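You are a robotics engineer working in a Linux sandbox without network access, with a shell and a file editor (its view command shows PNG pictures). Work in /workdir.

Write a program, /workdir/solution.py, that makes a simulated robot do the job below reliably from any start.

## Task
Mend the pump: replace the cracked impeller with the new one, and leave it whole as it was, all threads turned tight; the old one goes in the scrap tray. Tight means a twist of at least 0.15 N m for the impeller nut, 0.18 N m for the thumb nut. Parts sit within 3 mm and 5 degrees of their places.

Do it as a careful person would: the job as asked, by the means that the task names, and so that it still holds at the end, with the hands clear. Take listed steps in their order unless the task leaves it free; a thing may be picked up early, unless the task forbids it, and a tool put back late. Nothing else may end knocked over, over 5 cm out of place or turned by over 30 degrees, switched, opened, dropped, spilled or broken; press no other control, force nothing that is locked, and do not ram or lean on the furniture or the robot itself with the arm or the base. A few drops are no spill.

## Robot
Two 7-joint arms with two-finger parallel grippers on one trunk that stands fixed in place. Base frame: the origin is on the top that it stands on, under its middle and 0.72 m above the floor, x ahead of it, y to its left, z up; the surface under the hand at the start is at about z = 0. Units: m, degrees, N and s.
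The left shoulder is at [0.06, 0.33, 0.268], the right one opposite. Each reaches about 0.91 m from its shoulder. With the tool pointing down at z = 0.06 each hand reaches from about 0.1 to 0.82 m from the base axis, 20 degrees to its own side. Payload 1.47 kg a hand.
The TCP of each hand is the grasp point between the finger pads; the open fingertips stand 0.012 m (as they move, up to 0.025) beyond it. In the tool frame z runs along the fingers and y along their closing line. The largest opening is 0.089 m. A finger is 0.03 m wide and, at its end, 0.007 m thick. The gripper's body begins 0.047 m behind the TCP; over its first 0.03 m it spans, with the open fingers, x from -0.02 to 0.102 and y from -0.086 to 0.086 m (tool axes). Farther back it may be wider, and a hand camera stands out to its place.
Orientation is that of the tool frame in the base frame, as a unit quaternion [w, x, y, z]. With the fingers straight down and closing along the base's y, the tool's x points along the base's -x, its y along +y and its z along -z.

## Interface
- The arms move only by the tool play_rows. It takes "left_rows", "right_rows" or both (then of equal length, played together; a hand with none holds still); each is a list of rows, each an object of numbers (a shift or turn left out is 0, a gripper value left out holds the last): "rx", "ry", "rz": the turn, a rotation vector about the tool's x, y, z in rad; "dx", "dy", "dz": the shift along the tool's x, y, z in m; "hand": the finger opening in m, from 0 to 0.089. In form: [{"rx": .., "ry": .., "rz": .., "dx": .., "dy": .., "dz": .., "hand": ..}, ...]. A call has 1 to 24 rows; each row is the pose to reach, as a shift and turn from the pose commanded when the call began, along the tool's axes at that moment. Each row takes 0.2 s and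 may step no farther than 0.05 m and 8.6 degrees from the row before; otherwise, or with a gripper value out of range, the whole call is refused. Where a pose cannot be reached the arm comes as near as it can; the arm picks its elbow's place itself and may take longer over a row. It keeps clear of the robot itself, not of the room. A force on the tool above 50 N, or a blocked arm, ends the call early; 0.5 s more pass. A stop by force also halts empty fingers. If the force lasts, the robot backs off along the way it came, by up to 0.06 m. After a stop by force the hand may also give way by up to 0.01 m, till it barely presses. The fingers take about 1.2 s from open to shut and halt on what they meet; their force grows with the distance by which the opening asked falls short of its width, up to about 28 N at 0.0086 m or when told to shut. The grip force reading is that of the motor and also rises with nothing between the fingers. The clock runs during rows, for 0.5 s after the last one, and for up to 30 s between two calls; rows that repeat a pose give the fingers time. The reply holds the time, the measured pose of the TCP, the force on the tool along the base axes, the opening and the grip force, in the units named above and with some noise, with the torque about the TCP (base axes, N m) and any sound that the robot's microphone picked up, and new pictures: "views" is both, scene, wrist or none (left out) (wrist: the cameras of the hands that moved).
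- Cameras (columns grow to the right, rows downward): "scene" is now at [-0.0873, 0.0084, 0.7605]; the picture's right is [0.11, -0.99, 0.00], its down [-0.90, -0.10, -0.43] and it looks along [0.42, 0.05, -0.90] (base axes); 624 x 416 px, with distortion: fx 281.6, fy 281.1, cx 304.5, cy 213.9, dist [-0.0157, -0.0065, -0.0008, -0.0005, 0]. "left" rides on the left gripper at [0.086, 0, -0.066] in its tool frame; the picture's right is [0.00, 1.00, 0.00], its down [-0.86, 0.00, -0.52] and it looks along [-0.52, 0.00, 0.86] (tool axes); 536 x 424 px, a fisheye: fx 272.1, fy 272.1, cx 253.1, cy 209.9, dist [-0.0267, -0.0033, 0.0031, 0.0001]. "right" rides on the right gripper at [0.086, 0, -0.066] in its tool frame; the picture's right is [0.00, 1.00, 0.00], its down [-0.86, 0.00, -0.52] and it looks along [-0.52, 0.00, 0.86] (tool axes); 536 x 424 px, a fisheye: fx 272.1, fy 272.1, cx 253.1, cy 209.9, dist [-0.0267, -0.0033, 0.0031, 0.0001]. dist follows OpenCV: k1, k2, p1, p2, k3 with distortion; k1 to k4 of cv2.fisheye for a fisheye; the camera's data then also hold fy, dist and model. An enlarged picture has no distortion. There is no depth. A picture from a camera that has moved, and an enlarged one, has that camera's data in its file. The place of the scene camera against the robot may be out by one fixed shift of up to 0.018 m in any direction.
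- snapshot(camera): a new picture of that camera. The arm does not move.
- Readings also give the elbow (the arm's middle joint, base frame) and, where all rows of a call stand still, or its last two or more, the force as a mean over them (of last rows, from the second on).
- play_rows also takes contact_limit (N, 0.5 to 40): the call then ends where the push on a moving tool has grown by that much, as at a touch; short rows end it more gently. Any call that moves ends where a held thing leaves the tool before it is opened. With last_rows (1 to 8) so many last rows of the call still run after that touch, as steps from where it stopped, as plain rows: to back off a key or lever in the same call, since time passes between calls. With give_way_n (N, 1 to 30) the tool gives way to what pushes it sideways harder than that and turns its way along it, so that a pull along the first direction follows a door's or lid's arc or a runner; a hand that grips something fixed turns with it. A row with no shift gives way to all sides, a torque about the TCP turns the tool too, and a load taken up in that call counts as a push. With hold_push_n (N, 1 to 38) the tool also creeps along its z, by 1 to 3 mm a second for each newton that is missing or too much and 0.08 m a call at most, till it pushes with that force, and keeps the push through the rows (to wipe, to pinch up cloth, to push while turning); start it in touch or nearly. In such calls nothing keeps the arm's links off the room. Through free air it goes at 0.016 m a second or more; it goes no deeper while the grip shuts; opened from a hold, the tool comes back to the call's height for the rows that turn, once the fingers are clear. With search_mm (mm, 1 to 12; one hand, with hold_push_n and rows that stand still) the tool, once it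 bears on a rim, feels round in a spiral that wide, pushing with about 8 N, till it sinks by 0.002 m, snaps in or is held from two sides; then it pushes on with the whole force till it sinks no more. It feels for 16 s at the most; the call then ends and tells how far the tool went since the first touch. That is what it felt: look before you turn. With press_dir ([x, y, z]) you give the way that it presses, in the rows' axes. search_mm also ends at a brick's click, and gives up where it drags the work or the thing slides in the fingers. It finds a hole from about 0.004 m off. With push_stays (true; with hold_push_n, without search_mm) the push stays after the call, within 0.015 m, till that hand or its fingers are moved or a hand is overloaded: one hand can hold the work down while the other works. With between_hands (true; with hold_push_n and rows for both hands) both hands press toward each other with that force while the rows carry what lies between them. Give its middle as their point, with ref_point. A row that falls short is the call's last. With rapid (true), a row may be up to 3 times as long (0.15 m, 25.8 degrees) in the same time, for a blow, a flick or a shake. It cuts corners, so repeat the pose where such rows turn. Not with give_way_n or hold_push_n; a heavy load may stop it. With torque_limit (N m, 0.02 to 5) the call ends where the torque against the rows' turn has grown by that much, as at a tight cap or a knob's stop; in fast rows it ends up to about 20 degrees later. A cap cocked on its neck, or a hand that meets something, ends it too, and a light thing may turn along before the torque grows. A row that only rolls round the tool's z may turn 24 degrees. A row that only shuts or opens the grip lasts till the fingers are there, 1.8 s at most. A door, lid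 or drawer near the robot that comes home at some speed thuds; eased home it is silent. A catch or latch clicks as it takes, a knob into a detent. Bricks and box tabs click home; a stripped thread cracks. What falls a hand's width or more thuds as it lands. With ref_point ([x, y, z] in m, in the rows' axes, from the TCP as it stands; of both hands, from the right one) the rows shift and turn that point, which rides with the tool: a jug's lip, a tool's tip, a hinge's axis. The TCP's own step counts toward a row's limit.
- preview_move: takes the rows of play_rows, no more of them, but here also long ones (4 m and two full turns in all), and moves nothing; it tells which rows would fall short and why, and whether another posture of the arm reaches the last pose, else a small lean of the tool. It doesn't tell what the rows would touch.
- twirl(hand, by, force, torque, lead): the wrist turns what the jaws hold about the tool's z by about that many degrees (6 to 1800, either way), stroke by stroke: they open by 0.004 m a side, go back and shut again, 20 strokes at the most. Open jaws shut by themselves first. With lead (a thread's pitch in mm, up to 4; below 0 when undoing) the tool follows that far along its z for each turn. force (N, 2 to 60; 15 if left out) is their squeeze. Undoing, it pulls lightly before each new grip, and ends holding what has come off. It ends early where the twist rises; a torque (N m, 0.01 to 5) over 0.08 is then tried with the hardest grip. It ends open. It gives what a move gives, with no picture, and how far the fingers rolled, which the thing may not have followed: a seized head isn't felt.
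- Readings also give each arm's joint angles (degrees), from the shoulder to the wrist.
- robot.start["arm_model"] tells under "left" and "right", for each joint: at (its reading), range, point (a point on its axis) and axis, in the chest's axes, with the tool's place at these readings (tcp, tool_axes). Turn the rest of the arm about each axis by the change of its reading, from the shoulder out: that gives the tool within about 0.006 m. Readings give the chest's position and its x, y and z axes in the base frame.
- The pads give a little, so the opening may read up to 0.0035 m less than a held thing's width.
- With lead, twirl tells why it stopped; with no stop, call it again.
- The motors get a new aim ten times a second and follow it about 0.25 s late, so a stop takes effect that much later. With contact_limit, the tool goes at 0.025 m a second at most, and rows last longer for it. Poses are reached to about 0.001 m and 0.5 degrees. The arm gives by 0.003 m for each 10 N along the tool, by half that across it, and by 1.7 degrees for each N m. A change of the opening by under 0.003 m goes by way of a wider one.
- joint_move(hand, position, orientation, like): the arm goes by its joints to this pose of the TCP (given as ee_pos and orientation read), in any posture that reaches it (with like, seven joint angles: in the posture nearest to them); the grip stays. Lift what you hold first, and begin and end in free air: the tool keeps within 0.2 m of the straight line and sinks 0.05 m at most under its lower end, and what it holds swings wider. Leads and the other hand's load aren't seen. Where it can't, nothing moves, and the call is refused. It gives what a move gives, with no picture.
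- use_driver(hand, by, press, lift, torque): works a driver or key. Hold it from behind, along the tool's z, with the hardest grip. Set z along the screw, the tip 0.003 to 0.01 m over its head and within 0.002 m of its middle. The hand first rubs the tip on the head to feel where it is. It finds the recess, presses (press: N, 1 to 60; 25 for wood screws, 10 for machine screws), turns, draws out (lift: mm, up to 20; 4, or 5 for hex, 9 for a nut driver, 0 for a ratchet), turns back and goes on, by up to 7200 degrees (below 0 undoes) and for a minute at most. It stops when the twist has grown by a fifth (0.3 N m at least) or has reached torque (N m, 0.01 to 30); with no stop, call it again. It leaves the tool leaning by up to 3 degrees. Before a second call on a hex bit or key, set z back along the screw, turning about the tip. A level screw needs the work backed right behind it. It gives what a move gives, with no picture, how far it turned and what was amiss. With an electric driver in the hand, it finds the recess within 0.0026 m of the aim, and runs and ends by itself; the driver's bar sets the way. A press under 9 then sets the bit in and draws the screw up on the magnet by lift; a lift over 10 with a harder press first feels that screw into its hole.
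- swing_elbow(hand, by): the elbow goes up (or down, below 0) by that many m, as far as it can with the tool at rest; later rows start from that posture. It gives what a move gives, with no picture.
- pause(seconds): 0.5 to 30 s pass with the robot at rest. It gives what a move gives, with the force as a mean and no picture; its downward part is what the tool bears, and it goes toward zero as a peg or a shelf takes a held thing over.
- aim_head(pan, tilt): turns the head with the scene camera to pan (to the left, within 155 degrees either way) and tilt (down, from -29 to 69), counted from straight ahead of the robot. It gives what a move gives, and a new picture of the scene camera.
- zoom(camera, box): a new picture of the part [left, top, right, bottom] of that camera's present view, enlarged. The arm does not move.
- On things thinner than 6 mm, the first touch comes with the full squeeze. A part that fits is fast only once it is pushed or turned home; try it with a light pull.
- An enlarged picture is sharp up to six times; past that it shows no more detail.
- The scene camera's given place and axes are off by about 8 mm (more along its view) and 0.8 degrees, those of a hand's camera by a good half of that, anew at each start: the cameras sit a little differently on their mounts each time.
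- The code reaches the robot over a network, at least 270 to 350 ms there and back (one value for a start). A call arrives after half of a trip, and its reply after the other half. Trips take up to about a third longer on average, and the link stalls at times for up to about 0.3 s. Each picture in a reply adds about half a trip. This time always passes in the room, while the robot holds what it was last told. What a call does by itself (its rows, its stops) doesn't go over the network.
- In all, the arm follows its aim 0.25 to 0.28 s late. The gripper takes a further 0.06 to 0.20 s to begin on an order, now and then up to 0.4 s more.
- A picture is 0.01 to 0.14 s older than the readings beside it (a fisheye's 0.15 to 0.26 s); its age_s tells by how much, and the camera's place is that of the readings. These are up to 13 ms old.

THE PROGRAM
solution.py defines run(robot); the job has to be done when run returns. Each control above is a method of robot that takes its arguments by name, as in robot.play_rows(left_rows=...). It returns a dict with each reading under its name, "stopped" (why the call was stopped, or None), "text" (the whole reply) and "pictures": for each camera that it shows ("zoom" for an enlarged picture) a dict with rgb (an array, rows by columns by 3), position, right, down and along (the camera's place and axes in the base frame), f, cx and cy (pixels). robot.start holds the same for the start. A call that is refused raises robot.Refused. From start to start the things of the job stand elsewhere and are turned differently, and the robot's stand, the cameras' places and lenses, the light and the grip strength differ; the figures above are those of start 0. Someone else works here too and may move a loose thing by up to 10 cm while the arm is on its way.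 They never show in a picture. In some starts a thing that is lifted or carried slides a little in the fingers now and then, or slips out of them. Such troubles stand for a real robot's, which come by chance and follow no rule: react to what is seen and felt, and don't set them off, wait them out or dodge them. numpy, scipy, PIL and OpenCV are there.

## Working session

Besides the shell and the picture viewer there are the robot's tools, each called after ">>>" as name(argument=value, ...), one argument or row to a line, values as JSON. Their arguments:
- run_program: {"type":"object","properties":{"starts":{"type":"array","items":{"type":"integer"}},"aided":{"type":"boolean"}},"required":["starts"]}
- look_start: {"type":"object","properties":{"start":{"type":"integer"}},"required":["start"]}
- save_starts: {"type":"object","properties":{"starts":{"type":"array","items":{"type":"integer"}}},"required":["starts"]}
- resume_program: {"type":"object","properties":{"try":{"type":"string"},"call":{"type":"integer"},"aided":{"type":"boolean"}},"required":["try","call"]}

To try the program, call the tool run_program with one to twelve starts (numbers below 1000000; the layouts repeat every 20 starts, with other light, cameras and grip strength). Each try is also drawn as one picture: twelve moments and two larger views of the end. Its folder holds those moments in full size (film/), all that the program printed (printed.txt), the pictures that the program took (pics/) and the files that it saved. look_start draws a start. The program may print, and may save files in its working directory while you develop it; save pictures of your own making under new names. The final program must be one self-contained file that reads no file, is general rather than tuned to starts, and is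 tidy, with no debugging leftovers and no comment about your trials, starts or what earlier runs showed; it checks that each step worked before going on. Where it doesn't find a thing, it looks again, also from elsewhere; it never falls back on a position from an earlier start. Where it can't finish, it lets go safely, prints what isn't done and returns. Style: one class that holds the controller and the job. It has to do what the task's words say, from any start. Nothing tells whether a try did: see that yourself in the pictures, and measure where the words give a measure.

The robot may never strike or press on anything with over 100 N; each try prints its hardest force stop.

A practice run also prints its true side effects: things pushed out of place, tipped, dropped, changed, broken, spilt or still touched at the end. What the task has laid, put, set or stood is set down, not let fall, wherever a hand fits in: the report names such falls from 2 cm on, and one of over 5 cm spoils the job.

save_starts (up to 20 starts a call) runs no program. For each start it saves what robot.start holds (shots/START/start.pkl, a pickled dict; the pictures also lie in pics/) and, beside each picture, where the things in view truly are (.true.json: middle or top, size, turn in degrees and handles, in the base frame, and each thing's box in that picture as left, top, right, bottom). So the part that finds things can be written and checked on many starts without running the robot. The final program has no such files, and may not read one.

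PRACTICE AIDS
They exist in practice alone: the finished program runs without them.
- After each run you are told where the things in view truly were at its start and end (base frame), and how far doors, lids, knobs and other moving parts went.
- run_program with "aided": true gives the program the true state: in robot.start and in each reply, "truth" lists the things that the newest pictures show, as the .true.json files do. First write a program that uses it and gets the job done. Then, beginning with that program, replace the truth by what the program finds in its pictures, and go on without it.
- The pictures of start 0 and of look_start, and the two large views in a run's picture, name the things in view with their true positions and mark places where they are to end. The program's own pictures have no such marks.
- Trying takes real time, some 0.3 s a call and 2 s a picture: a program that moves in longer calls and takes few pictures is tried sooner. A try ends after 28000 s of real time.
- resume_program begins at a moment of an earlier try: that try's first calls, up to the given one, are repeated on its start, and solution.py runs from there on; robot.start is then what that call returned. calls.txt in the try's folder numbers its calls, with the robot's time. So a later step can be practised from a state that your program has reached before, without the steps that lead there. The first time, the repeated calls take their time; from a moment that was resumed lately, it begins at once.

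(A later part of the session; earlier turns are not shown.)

View /workdir/pics/m0.png

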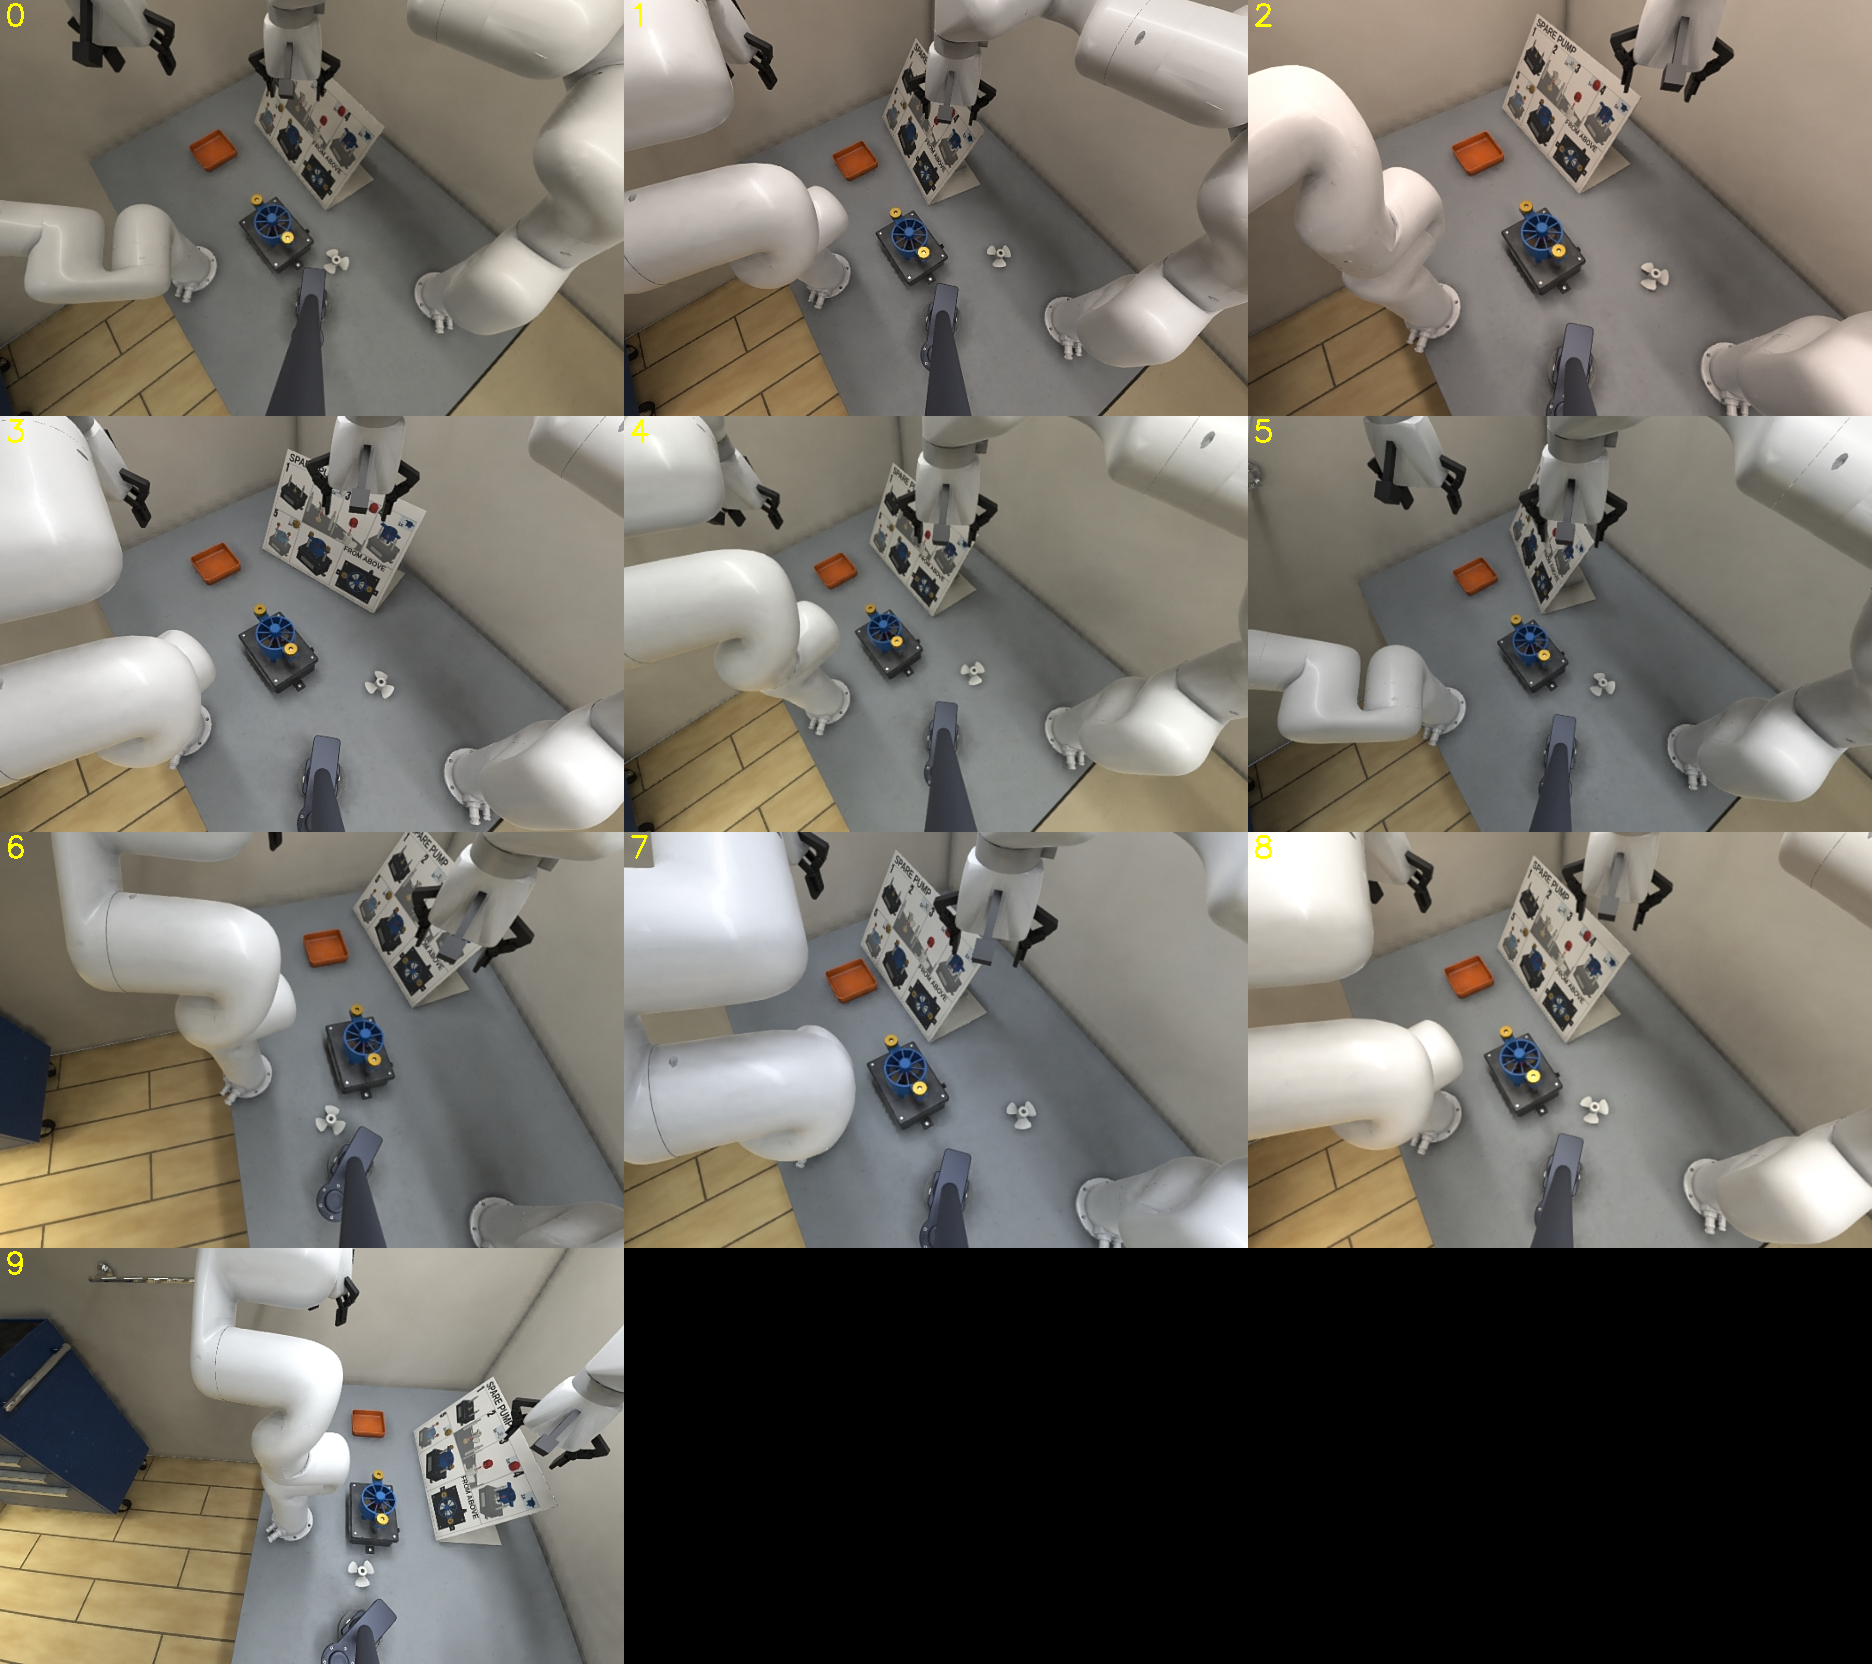

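View /workdir/pics/m1.png

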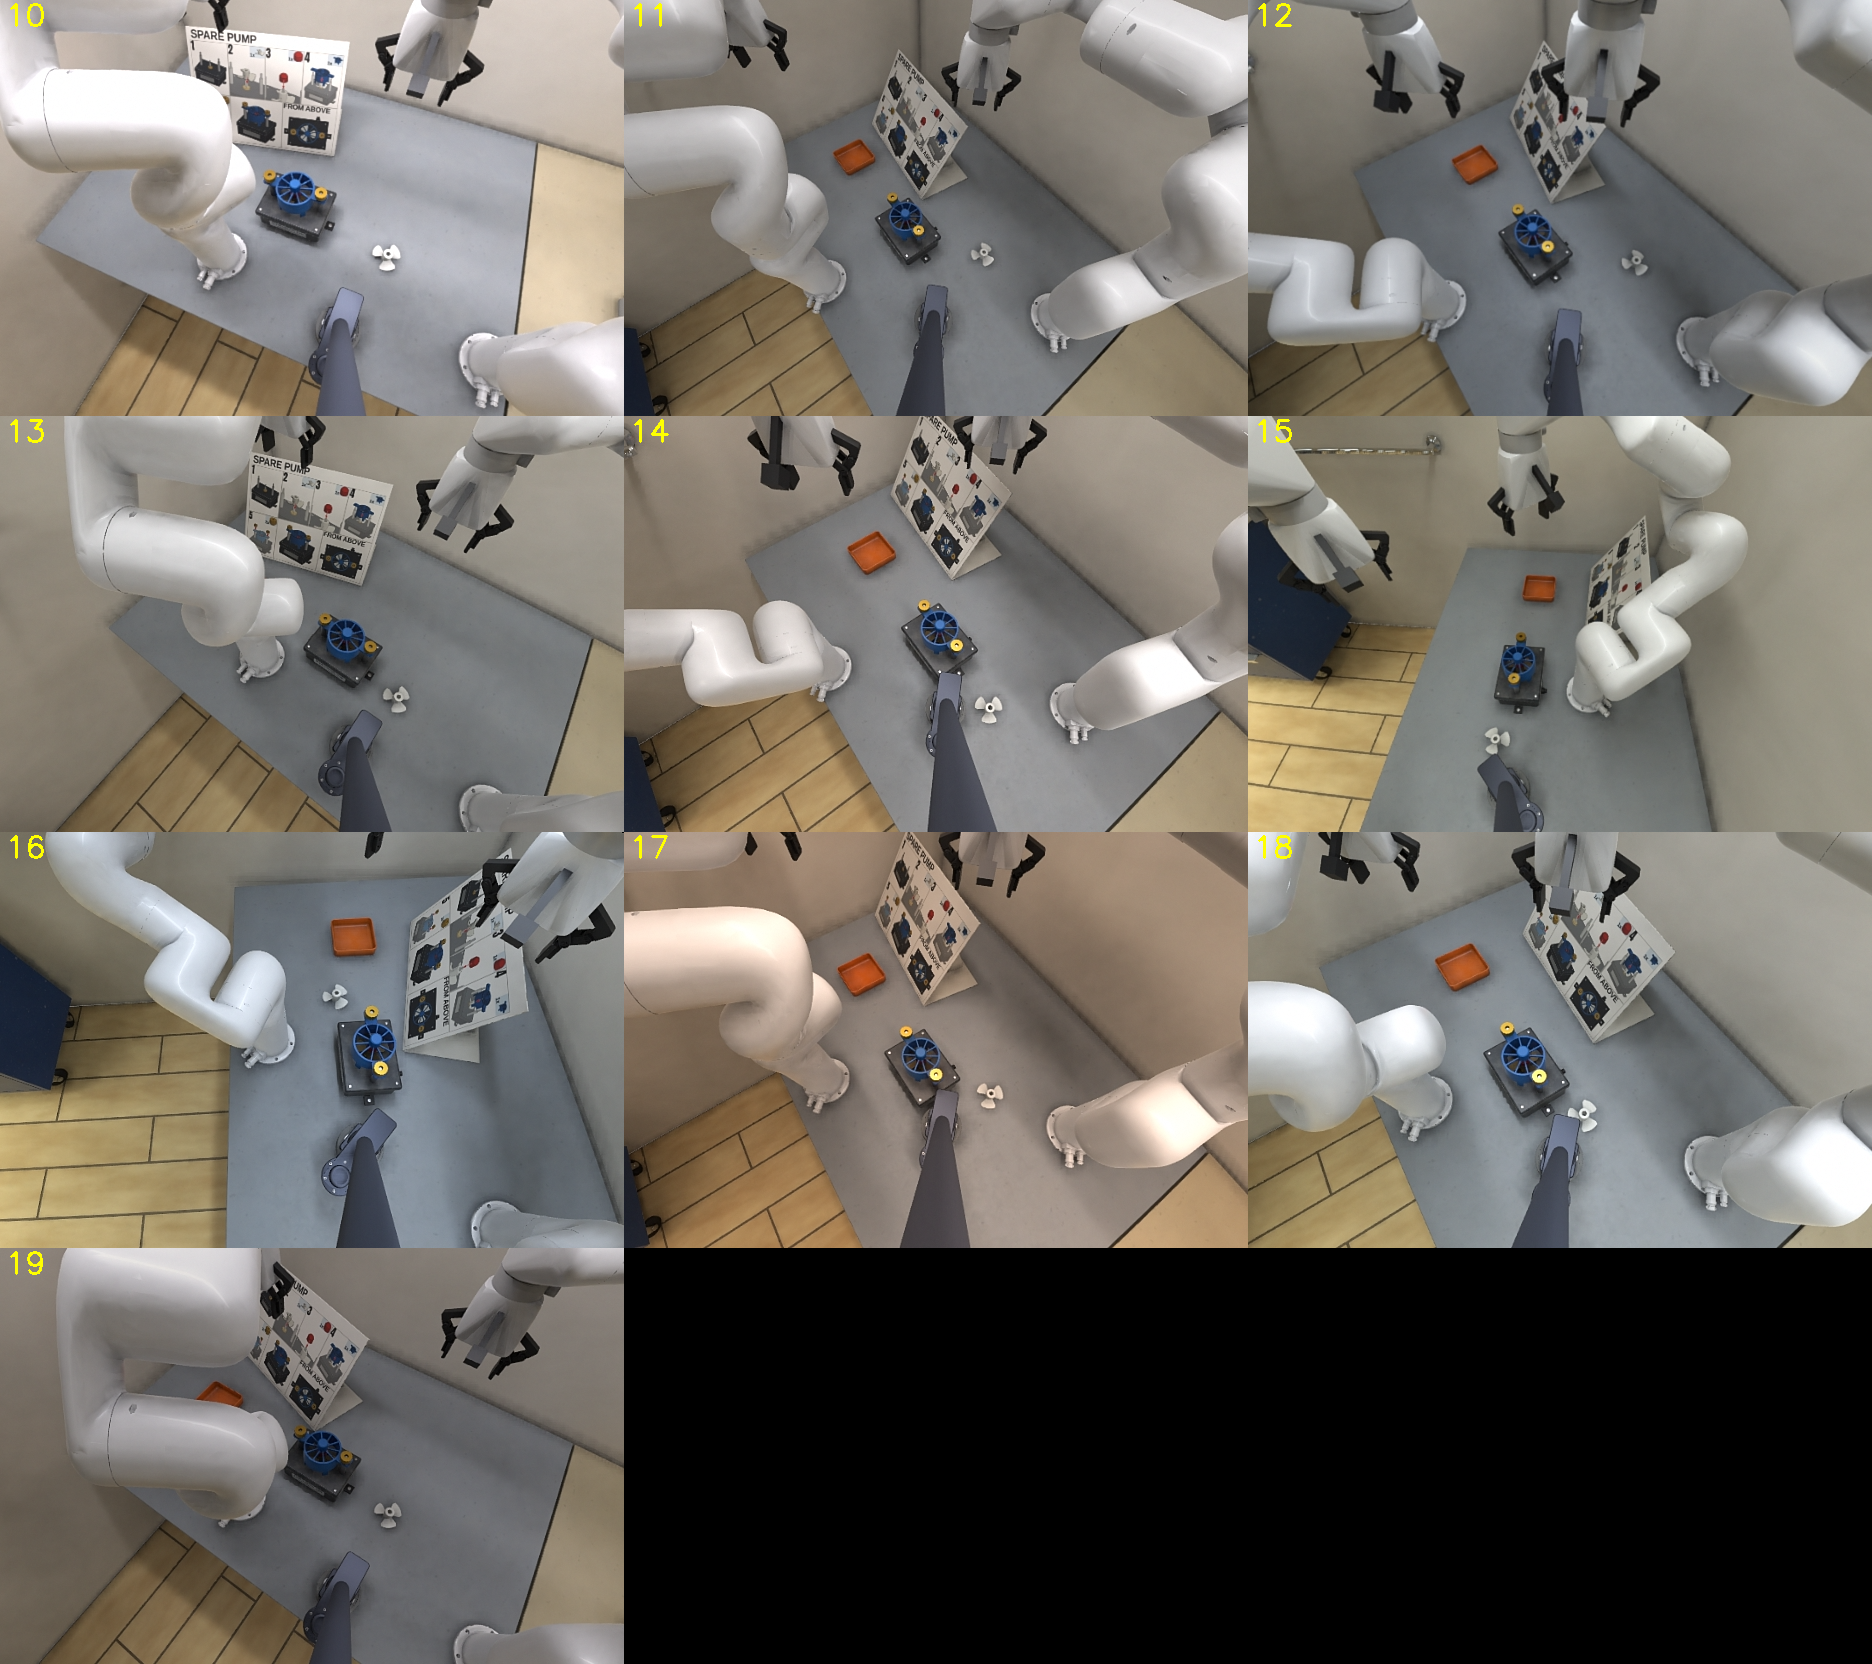

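```bash
cd /workdir; python3 -c "
import json,pickle
for i in range(20):
  s=pickle.load(open(f'shots/{i}/start.pkl','rb'))
  print('---',i,s['left_ee_pos'],s['right_ee_pos'],s['head pan, tilt'],s['chest position'],s['pictures']['scene']['position'])
  seen=set()
  for c in ['scene','left','right']:
   for t in json.load(open(f'shots/{i}/pics/000_{c}.true.json'))['things']:
    k=(t['name'],str(t.get('centre')))
    if k in seen or t['name']=='pump scrap': continue
    seen.add(k)
    print('  ',t['name'],t.get('centre',t.get('top')),t['size'],t['yaw'],t.get('foot_top_z'))
"
```

```text
--- 0 [0.3198, 0.3344, 0.4373] [0.3839, 0.0761, 0.3435] [6.6, 64.7] [0.0001, -0.0, 0.2681] [-0.0873  0.0084  0.7605]
   new impeller [0.121, -0.054, 0.015] [0.067, 0.072, 0.03] 145.0 [0.0, 0.03]
   impeller guard [0.17, 0.113, 0.117] [0.155, 0.09, 0.087] -135.0 [0.073, 0.16]
   impeller nut [0.17, 0.113, 0.12] [0.025, 0.025, 0.021] -135.0 [0.11, 0.131]
   thumb nut [0.214, 0.158, 0.149] [0.028, 0.028, 0.019] -135.0 [0.14, 0.159]
   thumb nut [0.125, 0.069, 0.149] [0.028, 0.028, 0.019] -135.0 [0.14, 0.159]
   cracked impeller [0.168, 0.111, 0.095] [0.067, 0.072, 0.03] -135.0 [0.08, 0.11]
   leaflet [0.497, 0.053, 0.133] [0.42, 0.193, 0.265] -139.0 [0.0, 0.265]
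   scrap tray [0.449, 0.371, 0.015] [0.115, 0.12, 0.03] -135.0 [0.0, 0.03]
--- 1 [0.3311, 0.4624, 0.4102] [0.3869, 0.0609, 0.3349] [11.1, 62.0] [0.0, -0.0, 0.268] [-0.0838  0.0149  0.7641]
   new impeller [0.204, -0.136, 0.015] [0.067, 0.072, 0.03] -175.0 [0.0, 0.03]
   impeller guard [0.17, 0.113, 0.117] [0.155, 0.09, 0.087] -135.0 [0.073, 0.16]
   impeller nut [0.17, 0.113, 0.12] [0.025, 0.025, 0.021] -135.0 [0.11, 0.131]
   thumb nut [0.214, 0.158, 0.149] [0.028, 0.028, 0.019] -135.0 [0.14, 0.159]
   thumb nut [0.125, 0.069, 0.149] [0.028, 0.028, 0.019] -135.0 [0.14, 0.159]
   cracked impeller [0.168, 0.111, 0.095] [0.067, 0.072, 0.03] -135.0 [0.08, 0.11]
   leaflet [0.559, 0.14, 0.133] [0.42, 0.193, 0.265] -145.0 [0.0, 0.265]
   scrap tray [0.449, 0.371, 0.015] [0.115, 0.12, 0.03] -135.0 [0.0, 0.03]
--- 2 [0.2364, 0.6896, 0.3617] [0.3887, -0.0479, 0.4216] [11.7, 59.4] [0.0, 0.0001, 0.2681] [-0.0798  0.0166  0.7678]
   new impeller [0.246, -0.156, 0.015] [0.067, 0.072, 0.03] 35.0 [0.0, 0.03]
   impeller guard [0.24, 0.113, 0.117] [0.155, 0.09, 0.087] -135.0 [0.073, 0.16]
   impeller nut [0.24, 0.113, 0.12] [0.025, 0.025, 0.021] -135.0 [0.11, 0.131]
   thumb nut [0.285, 0.158, 0.149] [0.028, 0.028, 0.019] -135.0 [0.14, 0.159]
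   thumb nut [0.196, 0.069, 0.149] [0.028, 0.028, 0.019] -135.0 [0.14, 0.159]
   cracked impeller [0.239, 0.111, 0.095] [0.067, 0.072, 0.03] -135.0 [0.08, 0.11]
--- 3 [0.3245, 0.4231, 0.3917] [0.3914, 0.0124, 0.4081] [9.5, 59.0] [-0.0001, -0.0, 0.2681] [-0.0788  0.0136  0.7683]
   new impeller [0.245, -0.116, 0.015] [0.067, 0.072, 0.03] -5.0 [0.0, 0.03]
   impeller guard [0.276, 0.148, 0.117] [0.155, 0.09, 0.087] -135.0 [0.073, 0.16]
   impeller nut [0.276, 0.148, 0.12] [0.025, 0.025, 0.021] -135.0 [0.11, 0.131]
   thumb nut [0.32, 0.193, 0.149] [0.028, 0.028, 0.019] -135.0 [0.14, 0.159]
   thumb nut [0.231, 0.104, 0.149] [0.028, 0.028, 0.019] -135.0 [0.14, 0.159]
   cracked impeller [0.274, 0.147, 0.095] [0.067, 0.072, 0.03] -135.0 [0.08, 0.11]
   leaflet [0.64, 0.053, 0.133] [0.42, 0.193, 0.265] -118.0 [0.0, 0.265]
   scrap tray [0.555, 0.407, 0.015] [0.115, 0.12, 0.03] -135.0 [0.0, 0.03]
--- 4 [0.3819, 0.4847, 0.3418] [0.318, 0.0399, 0.394] [7.9, 61.2] [-0.0001, -0.0001, 0.2679] [-0.0817  0.0108  0.7653]
   new impeller [0.19, -0.071, 0.015] [0.067, 0.072, 0.03] -165.0 [0.0, 0.03]
   impeller guard [0.24, 0.184, 0.117] [0.155, 0.09, 0.087] -135.0 [0.073, 0.16]
   impeller nut [0.24, 0.184, 0.12] [0.025, 0.025, 0.021] -135.0 [0.11, 0.131]
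   thumb nut [0.285, 0.228, 0.149] [0.028, 0.028, 0.019] -135.0 [0.14, 0.159]
   thumb nut [0.196, 0.139, 0.149] [0.028, 0.028, 0.019] -135.0 [0.14, 0.159]
   cracked impeller [0.239, 0.182, 0.095] [0.067, 0.072, 0.03] -135.0 [0.08, 0.11]
   scrap tray [0.52, 0.442, 0.015] [0.115, 0.12, 0.03] -135.0 [0.0, 0.03]
   leaflet [0.591, 0.145, 0.133] [0.42, 0.193, 0.265] -137.0 [0.0, 0.265]
--- 5 [0.3499, 0.3029, 0.4381] [0.3188, 0.0333, 0.4221] [9.9, 60.3] [-0.0001, 0.0, 0.268] [-0.0808  0.0137  0.7665]
   new impeller [0.195, -0.09, 0.015] [0.067, 0.072, 0.03] 141.0 [0.0, 0.03]
   impeller guard [0.24, 0.113, 0.117] [0.155, 0.09, 0.087] -135.0 [0.073, 0.16]
   impeller nut [0.24, 0.113, 0.12] [0.025, 0.025, 0.021] -135.0 [0.11, 0.131]
   thumb nut [0.285, 0.158, 0.149] [0.028, 0.028, 0.019] -135.0 [0.14, 0.159]
   thumb nut [0.196, 0.069, 0.149] [0.028, 0.028, 0.019] -135.0 [0.14, 0.159]
   cracked impeller [0.239, 0.111, 0.095] [0.067, 0.072, 0.03] -135.0 [0.08, 0.11]
--- 6 [0.3648, 0.4581, 0.4148] [0.3173, 0.0449, 0.3886] [33.0, 63.9] [-0.0001, -0.0, 0.2681] [-0.0974  0.0407  0.7617]
   new impeller [0.069, 0.087, 0.015] [0.067, 0.072, 0.03] -98.0 [0.0, 0.03]
   impeller guard [0.24, 0.113, 0.117] [0.155, 0.09, 0.087] -135.0 [0.073, 0.16]
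   impeller nut [0.24, 0.113, 0.12] [0.025, 0.025, 0.021] -135.0 [0.11, 0.131]
   thumb nut [0.285, 0.158, 0.149] [0.028, 0.028, 0.019] -135.0 [0.14, 0.159]
   thumb nut [0.196, 0.069, 0.149] [0.028, 0.028, 0.019] -135.0 [0.14, 0.159]
   cracked impeller [0.239, 0.111, 0.095] [0.067, 0.072, 0.03] -135.0 [0.08, 0.11]
   scrap tray [0.52, 0.371, 0.015] [0.115, 0.12, 0.03] -135.0 [0.0, 0.03]
--- 7 [0.3291, 0.3654, 0.4423] [0.3182, 0.0378, 0.3974] [14.7, 60.4] [-0.0001, -0.0002, 0.268] [-0.0824  0.0203  0.7663]
   new impeller [0.22, -0.13, 0.015] [0.067, 0.072, 0.03] -46.0 [0.0, 0.03]
   impeller guard [0.205, 0.148, 0.117] [0.155, 0.09, 0.087] -135.0 [0.073, 0.16]
   impeller nut [0.205, 0.148, 0.12] [0.025, 0.025, 0.021] -135.0 [0.11, 0.131]
   thumb nut [0.25, 0.193, 0.149] [0.028, 0.028, 0.019] -135.0 [0.14, 0.159]
   thumb nut [0.161, 0.104, 0.149] [0.028, 0.028, 0.019] -135.0 [0.14, 0.159]
   cracked impeller [0.203, 0.147, 0.095] [0.067, 0.072, 0.03] -135.0 [0.08, 0.11]
   leaflet [0.564, 0.222, 0.133] [0.42, 0.193, 0.265] -133.0 [0.0, 0.265]
--- 8 [0.3389, 0.3935, 0.3939] [0.3909, 0.0224, 0.3935] [15.1, 61.3] [0.0001, 0.0, 0.268] [-0.0839  0.0206  0.7651]
   new impeller [0.174, -0.038, 0.015] [0.067, 0.072, 0.03] 56.0 [0.0, 0.03]
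   impeller guard [0.205, 0.148, 0.117] [0.155, 0.09, 0.087] -135.0 [0.073, 0.16]
   impeller nut [0.205, 0.148, 0.12] [0.025, 0.025, 0.021] -135.0 [0.11, 0.131]
   thumb nut [0.25, 0.193, 0.149] [0.028, 0.028, 0.019] -135.0 [0.14, 0.159]
   thumb nut [0.161, 0.104, 0.149] [0.028, 0.028, 0.019] -135.0 [0.14, 0.159]
   cracked impeller [0.203, 0.147, 0.095] [0.067, 0.072, 0.03] -135.0 [0.08, 0.11]
   leaflet [0.553, 0.152, 0.133] [0.42, 0.193, 0.265] -135.0 [0.0, 0.265]
   scrap tray [0.484, 0.407, 0.015] [0.115, 0.12, 0.03] -135.0 [0.0, 0.03]
--- 9 [0.3604, 0.5427, 0.4425] [0.4624, 0.0192, 0.3396] [49.9, 56.8] [0.0, 0.0001, 0.2681] [-0.1048  0.0657  0.7715]
   new impeller [0.107, 0.09, 0.015] [0.067, 0.072, 0.03] -131.0 [0.0, 0.03]
   impeller guard [0.24, 0.184, 0.117] [0.155, 0.09, 0.087] -135.0 [0.073, 0.16]
   impeller nut [0.24, 0.184, 0.12] [0.025, 0.025, 0.021] -135.0 [0.11, 0.131]
   thumb nut [0.285, 0.228, 0.149] [0.028, 0.028, 0.019] -135.0 [0.14, 0.159]
   thumb nut [0.196, 0.139, 0.149] [0.028, 0.028, 0.019] -135.0 [0.14, 0.159]
   cracked impeller [0.239, 0.182, 0.095] [0.067, 0.072, 0.03] -135.0 [0.08, 0.11]
   leaflet [0.553, 0.093, 0.133] [0.42, 0.193, 0.265] -134.0 [0.0, 0.265]
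--- 10 [0.392, 0.4547, 0.3916] [0.3911, 0.0219, 0.3609] [22.3, 63.6] [0.0002, -0.0, 0.2679] [-0.0905  0.0285  0.762 ]
   new impeller [0.214, -0.057, 0.015] [0.067, 0.072, 0.03] -42.0 [0.0, 0.03]
   impeller guard [0.24, 0.2, 0.117] [0.155, 0.09, 0.087] -90.0 [0.073, 0.16]
   impeller nut [0.24, 0.2, 0.12] [0.025, 0.025, 0.021] -90.0 [0.11, 0.131]
   thumb nut [0.24, 0.263, 0.149] [0.028, 0.028, 0.019] -90.0 [0.14, 0.159]
   thumb nut [0.24, 0.137, 0.149] [0.028, 0.028, 0.019] -90.0 [0.14, 0.159]
   cracked impeller [0.24, 0.197, 0.095] [0.067, 0.072, 0.03] -90.0 [0.08, 0.11]
   leaflet [0.502, 0.398, 0.133] [0.42, 0.193, 0.265] -78.0 [0.0, 0.265]
   scrap tray [0.255, 0.58, 0.015] [0.115, 0.12, 0.03] -90.0 [0.0, 0.03]
--- 11 [0.4435, 0.4635, 0.4214] [0.4617, -0.0314, 0.3566] [8.2, 61.4] [0.0001, 0.0, 0.2679] [-0.0821  0.0111  0.765 ]
   new impeller [0.211, -0.122, 0.015] [0.067, 0.072, 0.03] 101.0 [0.0, 0.03]
   impeller guard [0.24, 0.113, 0.117] [0.155, 0.09, 0.087] -135.0 [0.073, 0.16]
   impeller nut [0.24, 0.113, 0.12] [0.025, 0.025, 0.021] -135.0 [0.11, 0.131]
   thumb nut [0.285, 0.158, 0.149] [0.028, 0.028, 0.019] -135.0 [0.14, 0.159]
   thumb nut [0.196, 0.069, 0.149] [0.028, 0.028, 0.019] -135.0 [0.14, 0.159]
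   cracked impeller [0.239, 0.111, 0.095] [0.067, 0.072, 0.03] -135.0 [0.08, 0.11]
   leaflet [0.604, 0.15, 0.133] [0.42, 0.193, 0.265] -142.0 [0.0, 0.265]
   scrap tray [0.52, 0.371, 0.015] [0.115, 0.12, 0.03] -135.0 [0.0, 0.03]
--- 12 [0.3414, 0.3125, 0.4056] [0.3204, 0.0035, 0.442] [9.1, 59.7] [-0.0, 0.0, 0.268] [-0.0797  0.0129  0.7673]
   new impeller [0.244, -0.166, 0.015] [0.067, 0.072, 0.03] -138.0 [0.0, 0.03]
   impeller guard [0.24, 0.113, 0.117] [0.155, 0.09, 0.087] -135.0 [0.073, 0.16]
   impeller nut [0.24, 0.113, 0.12] [0.025, 0.025, 0.021] -135.0 [0.11, 0.131]
   thumb nut [0.285, 0.158, 0.149] [0.028, 0.028, 0.019] -135.0 [0.14, 0.159]
   thumb nut [0.196, 0.069, 0.149] [0.028, 0.028, 0.019] -135.0 [0.14, 0.159]
   cracked impeller [0.239, 0.111, 0.095] [0.067, 0.072, 0.03] -135.0 [0.08, 0.11]
   scrap tray [0.52, 0.371, 0.015] [0.115, 0.12, 0.03] -135.0 [0.0, 0.03]
--- 13 [0.3411, 0.4274, 0.413] [0.3841, 0.0764, 0.3595] [36.1, 63.2] [0.0001, -0.0001, 0.268] [-0.0988  0.0446  0.7625]
   new impeller [0.177, -0.036, 0.015] [0.067, 0.072, 0.03] -21.0 [0.0, 0.03]
   impeller guard [0.19, 0.15, 0.117] [0.155, 0.09, 0.087] -90.0 [0.073, 0.16]
   impeller nut [0.19, 0.15, 0.12] [0.025, 0.025, 0.021] -90.0 [0.11, 0.131]
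   thumb nut [0.19, 0.213, 0.149] [0.028, 0.028, 0.019] -90.0 [0.14, 0.159]
   thumb nut [0.19, 0.087, 0.149] [0.028, 0.028, 0.019] -90.0 [0.14, 0.159]
   cracked impeller [0.19, 0.147, 0.095] [0.067, 0.072, 0.03] -90.0 [0.08, 0.11]
   leaflet [0.47, 0.455, 0.133] [0.42, 0.193, 0.265] -75.0 [0.0, 0.265]
   scrap tray [0.205, 0.53, 0.015] [0.115, 0.12, 0.03] -90.0 [0.0, 0.03]
--- 14 [0.2824, 0.2712, 0.4232] [0.4624, -0.0196, 0.3584] [9.2, 67.7] [0.0, 0.0001, 0.268] [-0.0928  0.0109  0.7569]
   new impeller [0.023, -0.112, 0.015] [0.067, 0.072, 0.03] -54.0 [0.0, 0.03]
   impeller guard [0.17, 0.042, 0.117] [0.155, 0.09, 0.087] -135.0 [0.073, 0.16]
   impeller nut [0.17, 0.042, 0.12] [0.025, 0.025, 0.021] -135.0 [0.11, 0.131]
   thumb nut [0.214, 0.087, 0.149] [0.028, 0.028, 0.019] -135.0 [0.14, 0.159]
   thumb nut [0.125, -0.002, 0.149] [0.028, 0.028, 0.019] -135.0 [0.14, 0.159]
   cracked impeller [0.168, 0.041, 0.095] [0.067, 0.072, 0.03] -135.0 [0.08, 0.11]
   leaflet [0.616, 0.093, 0.133] [0.42, 0.193, 0.265] -141.0 [0.0, 0.265]
   scrap tray [0.449, 0.301, 0.015] [0.115, 0.12, 0.03] -135.0 [0.0, 0.03]
--- 15 [0.3917, -0.0065, 0.4254] [0.347, -0.3608, 0.4281] [-40.1, 55.3] [0.0, 0.0002, 0.2681] [-0.0927 -0.0566  0.7737]
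   new impeller [0.121, -0.04, 0.015] [0.067, 0.072, 0.03] 117.0 [0.0, 0.03]
   impeller guard [0.219, -0.205, 0.117] [0.155, 0.09, 0.087] 135.0 [0.073, 0.16]
   impeller nut [0.219, -0.205, 0.12] [0.025, 0.025, 0.021] 135.0 [0.11, 0.131]
   thumb nut [0.264, -0.25, 0.149] [0.028, 0.028, 0.019] 135.0 [0.14, 0.159]
   thumb nut [0.175, -0.161, 0.149] [0.028, 0.028, 0.019] 135.0 [0.14, 0.159]
   cracked impeller [0.217, -0.203, 0.095] [0.067, 0.072, 0.03] 135.0 [0.08, 0.11]
   leaflet [0.223, -0.627, 0.133] [0.42, 0.193, 0.265] 131.0 [0.0, 0.265]
--- 16 [0.3157, 0.3384, 0.4097] [0.3185, 0.0358, 0.401] [41.7, 68.4] [0.0, 0.0001, 0.2679] [-0.1102  0.0444  0.756 ]
   new impeller [0.27, 0.284, 0.015] [0.067, 0.072, 0.03] 9.0 [0.0, 0.03]
   impeller guard [0.17, 0.113, 0.117] [0.155, 0.09, 0.087] -135.0 [0.073, 0.16]
   impeller nut [0.17, 0.113, 0.12] [0.025, 0.025, 0.021] -135.0 [0.11, 0.131]
   thumb nut [0.214, 0.158, 0.149] [0.028, 0.028, 0.019] -135.0 [0.14, 0.159]
   thumb nut [0.125, 0.069, 0.149] [0.028, 0.028, 0.019] -135.0 [0.14, 0.159]
   cracked impeller [0.168, 0.111, 0.095] [0.067, 0.072, 0.03] -135.0 [0.08, 0.11]
   leaflet [0.488, 0.09, 0.133] [0.42, 0.193, 0.265] -148.0 [0.0, 0.265]
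   scrap tray [0.449, 0.371, 0.015] [0.115, 0.12, 0.03] -135.0 [0.0, 0.03]
--- 17 [0.4015, 0.4274, 0.4079] [0.3916, 0.008, 0.3995] [12.0, 65.6] [-0.0002, -0.0, 0.2679] [-0.0898  0.0149  0.7595]
   new impeller [0.11, -0.111, 0.015] [0.067, 0.072, 0.03] 57.0 [0.0, 0.03]
   impeller guard [0.134, 0.078, 0.117] [0.155, 0.09, 0.087] -135.0 [0.073, 0.16]
   impeller nut [0.134, 0.078, 0.12] [0.025, 0.025, 0.021] -135.0 [0.11, 0.131]
   thumb nut [0.179, 0.122, 0.149] [0.028, 0.028, 0.019] -135.0 [0.14, 0.159]
   thumb nut [0.09, 0.033, 0.149] [0.028, 0.028, 0.019] -135.0 [0.14, 0.159]
   cracked impeller [0.133, 0.076, 0.095] [0.067, 0.072, 0.03] -135.0 [0.08, 0.11]
   leaflet [0.572, 0.17, 0.133] [0.42, 0.193, 0.265] -143.0 [0.0, 0.265]
   scrap tray [0.414, 0.336, 0.015] [0.115, 0.12, 0.03] -135.0 [0.0, 0.03]
--- 18 [0.3599, 0.3975, 0.3616] [0.3155, 0.0556, 0.4028] [11.9, 64.4] [-0.0001, -0.0001, 0.2679] [-0.0879  0.0152  0.7609]
   new impeller [0.105, -0.037, 0.015] [0.067, 0.072, 0.03] -141.0 [0.0, 0.03]
   impeller guard [0.17, 0.113, 0.117] [0.155, 0.09, 0.087] -135.0 [0.073, 0.16]
   impeller nut [0.17, 0.113, 0.12] [0.025, 0.025, 0.021] -135.0 [0.11, 0.131]
   thumb nut [0.214, 0.158, 0.149] [0.028, 0.028, 0.019] -135.0 [0.14, 0.159]
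   thumb nut [0.125, 0.069, 0.149] [0.028, 0.028, 0.019] -135.0 [0.14, 0.159]
   cracked impeller [0.168, 0.111, 0.095] [0.067, 0.072, 0.03] -135.0 [0.08, 0.11]
   scrap tray [0.449, 0.371, 0.015] [0.115, 0.12, 0.03] -135.0 [0.0, 0.03]
   leaflet [0.518, 0.034, 0.133] [0.42, 0.193, 0.265] -140.0 [0.0, 0.265]
--- 19 [0.3257, 0.42, 0.3814] [0.4627, 0.0132, 0.3387] [32.9, 62.7] [-0.0001, 0.0, 0.2681] [-0.0957  0.0416  0.7632]
   new impeller [0.229, -0.014, 0.015] [0.067, 0.072, 0.03] -152.0 [0.0, 0.03]
   impeller guard [0.24, 0.2, 0.117] [0.155, 0.09, 0.087] -90.0 [0.073, 0.16]
   impeller nut [0.24, 0.2, 0.12] [0.025, 0.025, 0.021] -90.0 [0.11, 0.131]
   thumb nut [0.24, 0.263, 0.149] [0.028, 0.028, 0.019] -90.0 [0.14, 0.159]
   thumb nut [0.24, 0.137, 0.149] [0.028, 0.028, 0.019] -90.0 [0.14, 0.159]
   cracked impeller [0.24, 0.197, 0.095] [0.067, 0.072, 0.03] -90.0 [0.08, 0.11]
   leaflet [0.503, 0.447, 0.133] [0.42, 0.193, 0.265] -110.0 [0.0, 0.265]
   scrap tray [0.255, 0.58, 0.015] [0.115, 0.12, 0.03] -90.0 [0.0, 0.03]
```

```bash
cd /workdir; cat > solution.py <<'E'
import os, numpy as np
def run(robot):
    print(os.getcwd(), os.listdir('.'), os.path.exists('/workdir/shots'))
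    print([a for a in dir(robot) if not a.startswith('_')])
    for cam,box in [('scene',[180,20,360,160]),('scene',[180,20,285,100]),('scene',[250,30,355,110]),('scene',[230,90,345,165]),('scene',[245,165,349,245]),('scene',[340,225,444,295]),('scene',[280,280,424,400]),('right',[268,0,536,212]),('left',[0,0,268,212]),('left',[0,100,400,424])]:
        r=robot.zoom(camera=cam,box=box)
        print(r['text'])
        print({k:(v if k!='rgb' else v.shape) for k,v in r['pictures']['zoom'].items()})
E
```

```text
(no output)
```

>>> run_program(
  starts=[10],
  aided=true,
)

```text
start 10: the program ran to its end; ended at 4 s after 10 calls; force stops 0; side effects: none; picture: runs/003_start10/film.png
truly, at the start (base frame, m): new impeller middle [0.214, -0.057, 0.015], turned -42.0 degrees; impeller guard middle [0.24, 0.2, 0.117], turned -90.0 degrees; impeller nut middle [0.24, 0.2, 0.12], turned -90.0 degrees; thumb nut middle [0.24, 0.263, 0.149], turned -90.0 degrees; thumb nut middle [0.24, 0.137, 0.149], turned -90.0 degrees; cracked impeller middle [0.24, 0.197, 0.095], turned -90.0 degrees; pump scrap top [0.255, 0.58, 0.004], turned -90.0 degrees; leaflet middle [0.502, 0.398, 0.133], turned -78.0 degrees; scrap tray middle [0.255, 0.58, 0.015], turned -90.0 degrees
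truly, at the end (base frame, m): new impeller middle [0.214, -0.057, 0.015], turned -42.0 degrees; impeller guard middle [0.24, 0.2, 0.117], turned -90.0 degrees; impeller nut middle [0.24, 0.2, 0.12], turned -90.0 degrees; thumb nut middle [0.24, 0.263, 0.149], turned -90.0 degrees; thumb nut middle [0.24, 0.137, 0.149], turned -90.0 degrees; cracked impeller middle [0.24, 0.197, 0.095], turned -90.0 degrees; pump scrap top [0.255, 0.58, 0.004], turned -90.0 degrees; leaflet middle [0.502, 0.398, 0.133], turned -78.0 degrees; scrap tray middle [0.255, 0.58, 0.015], turned -90.0 degrees
 993.7, 'age_s': 0.044, 'rgb': (414, 624, 3)}
5.11 times; it has an f, cx and cy of its own
{'position': array([-0.0905,  0.0285,  0.762 ]), 'right': array([ 0.3796, -0.9252,  0.    ]), 'down': array([-0.8287, -0.34  , -0.4446]), 'along': array([ 0.4113,  0.1687, -0.8958]), 'f': 1615.4, 'cx': 321.8, 'cy': 945.8, 'age_s': 0.046, 'rgb': (414, 624, 3)}
5.41 times; it has an f, cx and cy of its own
{'position': array([-0.0905,  0.0285,  0.762 ]), 'right': array([ 0.3796, -0.9252,  0.    ]), 'down': array([-0.8287, -0.34  , -0.4446]), 'along': array([ 0.4113,  0.1687, -0.8958]), 'f': 1711.8, 'cx': 403.9, 'cy': 675.8, 'age_s': 0.037, 'rgb': (414, 624, 3)}
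5.16 times; it has an f, cx and cy of its own
{'position': array([-0.0905,  0.0285,  0.762 ]), 'right': array([ 0.3796, -0.9252,  0.    ]), 'down': array([-0.8287, -0.34  , -0.4446]), 'along': array([ 0.4113,  0.1687, -0.8958]), 'f': 1632.8, 'cx': 350.7, 'cy': 252.9, 'age_s': 0.032, 'rgb': (414, 624, 3)}
5.86 times; it has an f, cx and cy of its own
{'position': array([-0.0905,  0.0285,  0.762 ]), 'right': array([ 0.3796, -0.9252,  0.    ]), 'down': array([-0.8287, -0.34  , -0.4446]), 'along': array([ 0.4113,  0.1687, -0.8958]), 'f': 1854.3, 'cx': -203.1, 'cy': -65.4, 'age_s': 0.037, 'rgb': (414, 624, 3)}
3.38 times; it has an f, cx and cy of its own
{'position': array([-0.0905,  0.0285,  0.762 ]), 'right': array([ 0.3796, -0.9252,  0.    ]), 'down': array([-0.8287, -0.34  , -0.4446]), 'along': array([ 0.4113,  0.1687, -0.8958]), 'f': 1070.5, 'cx': 149.1, 'cy': -224.4, 'age_s': 0.042, 'rgb': (414, 624, 3)}
0.91 times; it has an f, cx and cy of its own
{'position': array([0.305 , 0.0219, 0.4277]), 'right': array([-6.e-04,  1.e+00, -1.e-03]), 'down': array([0.8564, 0.0011, 0.5163]), 'along': array([ 5.163e-01, -5.000e-04, -8.564e-01]), 'f': 248.3, 'cx': 3.2, 'cy': 532.4, 'age_s': 0.247, 'rgb': (536, 536, 3)}
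0.89 times; it has an f, cx and cy of its own
{'position': array([0.3064, 0.4553, 0.4566]), 'right': array([-5.e-04,  1.e+00, -9.e-04]), 'down': array([0.8566, 0.001 , 0.516 ]), 'along': array([ 5.160e-01, -5.000e-04, -8.566e-01]), 'f': 241.9, 'cx': 518.7, 'cy': 518.7, 'age_s': 0.207, 'rgb': (536, 536, 3)}
0.66 times; it has an f, cx and cy of its own
{'position': array([0.3064, 0.4553, 0.4566]), 'right': array([-6.e-04,  1.e+00, -9.e-04]), 'down': array([0.8566, 0.001 , 0.516 ]), 'along': array([ 5.160e-01, -5.000e-04, -8.566e-01]), 'f': 179.4, 'cx': 384.6, 'cy': 151.0, 'age_s': 0.188, 'rgb': (536, 536, 3)}
```

```bash
cd /workdir; ls -R runs/003_start10; head -c 1200 runs/003_start10/printed.txt; cat runs/003_start10/calls.txt
cat > mont.py <<'E'
import sys,cv2,numpy as np
def mont(files,out,cols=3,scale=1.0,label=True):
    ims=[cv2.imread(f) if isinstance(f,str) else f for f in files]
    if scale!=1: ims=[cv2.resize(m,None,fx=scale,fy=scale,interpolation=cv2.INTER_AREA if scale<1 else cv2.INTER_CUBIC) for m in ims]
    h=max(m.shape[0] for m in ims);w=max(m.shape[1] for m in ims)
    rows=(len(ims)+cols-1)//cols
    M=np.zeros((rows*h,cols*w,3),np.uint8)
    for i,m in enumerate(ims):
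        r,c=divmod(i,cols); M[r*h:r*h+m.shape[0],c*w:c*w+m.shape[1]]=m
        if label and isinstance(files[i],str): cv2.putText(M,files[i].split('/')[-1][:-4],(c*w+4,r*h+16),0,.5,(0,255,255),1)
    cv2.imwrite(out,M)
if __name__=='__main__':
    mont(sys.argv[3:],'/workdir/pics/m.png',int(sys.argv[1]),float(sys.argv[2]))
E
python3 mont.py 3 1 $(ls runs/003_start10/pics/*zoom*.png | head -7)
```

```text
runs/003_start10:
calls.txt
film
film.png
pics
printed.txt
solution.py

runs/003_start10/film:
00_0s.png
01_0s.png
02_0s.png
03_0s.png
04_0s.png
05_0s.png
06_4s.png
07_4s.png
08_4s.png
09_4s.png
10_4s.png
11_4s.png

runs/003_start10/pics:
000_left.json
000_left.png
000_right.json
000_right.png
000_scene.json
000_scene.png
001_zoom.json
001_zoom.png
002_zoom.json
002_zoom.png
003_zoom.json
003_zoom.png
004_zoom.json
004_zoom.png
005_zoom.json
005_zoom.png
006_zoom.json
006_zoom.png
007_zoom.json
007_zoom.png
008_zoom.json
008_zoom.png
009_zoom.json
009_zoom.png
010_zoom.json
010_zoom.png
/workdir/runs/003_start10 ['.link', 'solution.py', 'printed.txt', 'pics'] True
['Refused', 'start']
2.92 times; it has an f, cx and cy of its own
{'position': array([-0.0905,  0.0285,  0.762 ]), 'right': array([ 0.3796, -0.9252,  0.    ]), 'down': array([-0.8287, -0.34  , -0.4446]), 'along': array([ 0.4113,  0.1687, -0.8958]), 'f': 923.3, 'cx': 413.4, 'cy': 571.4, 'age_s': 0.053, 'rgb': (414, 624, 3)}
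5.07 times; it has an f, cx and cy of its own
{'position': array([-0.0905,  0.0285,  0.762 ]), 'right': array([ 0.3796, -0.9252,  0.    ]), 'down': array([-0.8287, -0.34  , -0.4446]), 'along': array([ 0.4113,  0.1687, -0.8958]), 'f': 1605.1, 'cx': 679.8, 'cy': 993.7, 'age_s': 0.044, 'rgb': (414, 624, 3)}
5.11 times; it has an f, cx and cy of its own
{'position': array([-0.0905,  0.0285,  0.762 ]), 'right': array([ 0.3796, -0.9252,  0.    ]), 'down': array([-0.8287, -0.34  , -0.4446]), 'along': array([ 0.4113,  0.1687, -0.8958]), 'f': 1615.4, 'cx': 321.8, 'cy': 945.8, 'age_s': 0.046, 'rgb': (414, 624, 3)}
5.41 times; it has an f, cx and cy of its own
{'position': array([-0.0905,  0.0285,  0.762 ]), 'right': array([ 0.3796, -0.9252,  0.    ]), 'down': array([-0.8287, -0.34  , -0.4446]),1 0.2 s zoom
2 0.6 s zoom
3 1.1 s zoom
4 1.6 s zoom
5 2.0 s zoom
6 2.4 s zoom
7 2.9 s zoom
8 3.3 s zoom
9 3.8 s zoom
10 4.2 s zoom
```

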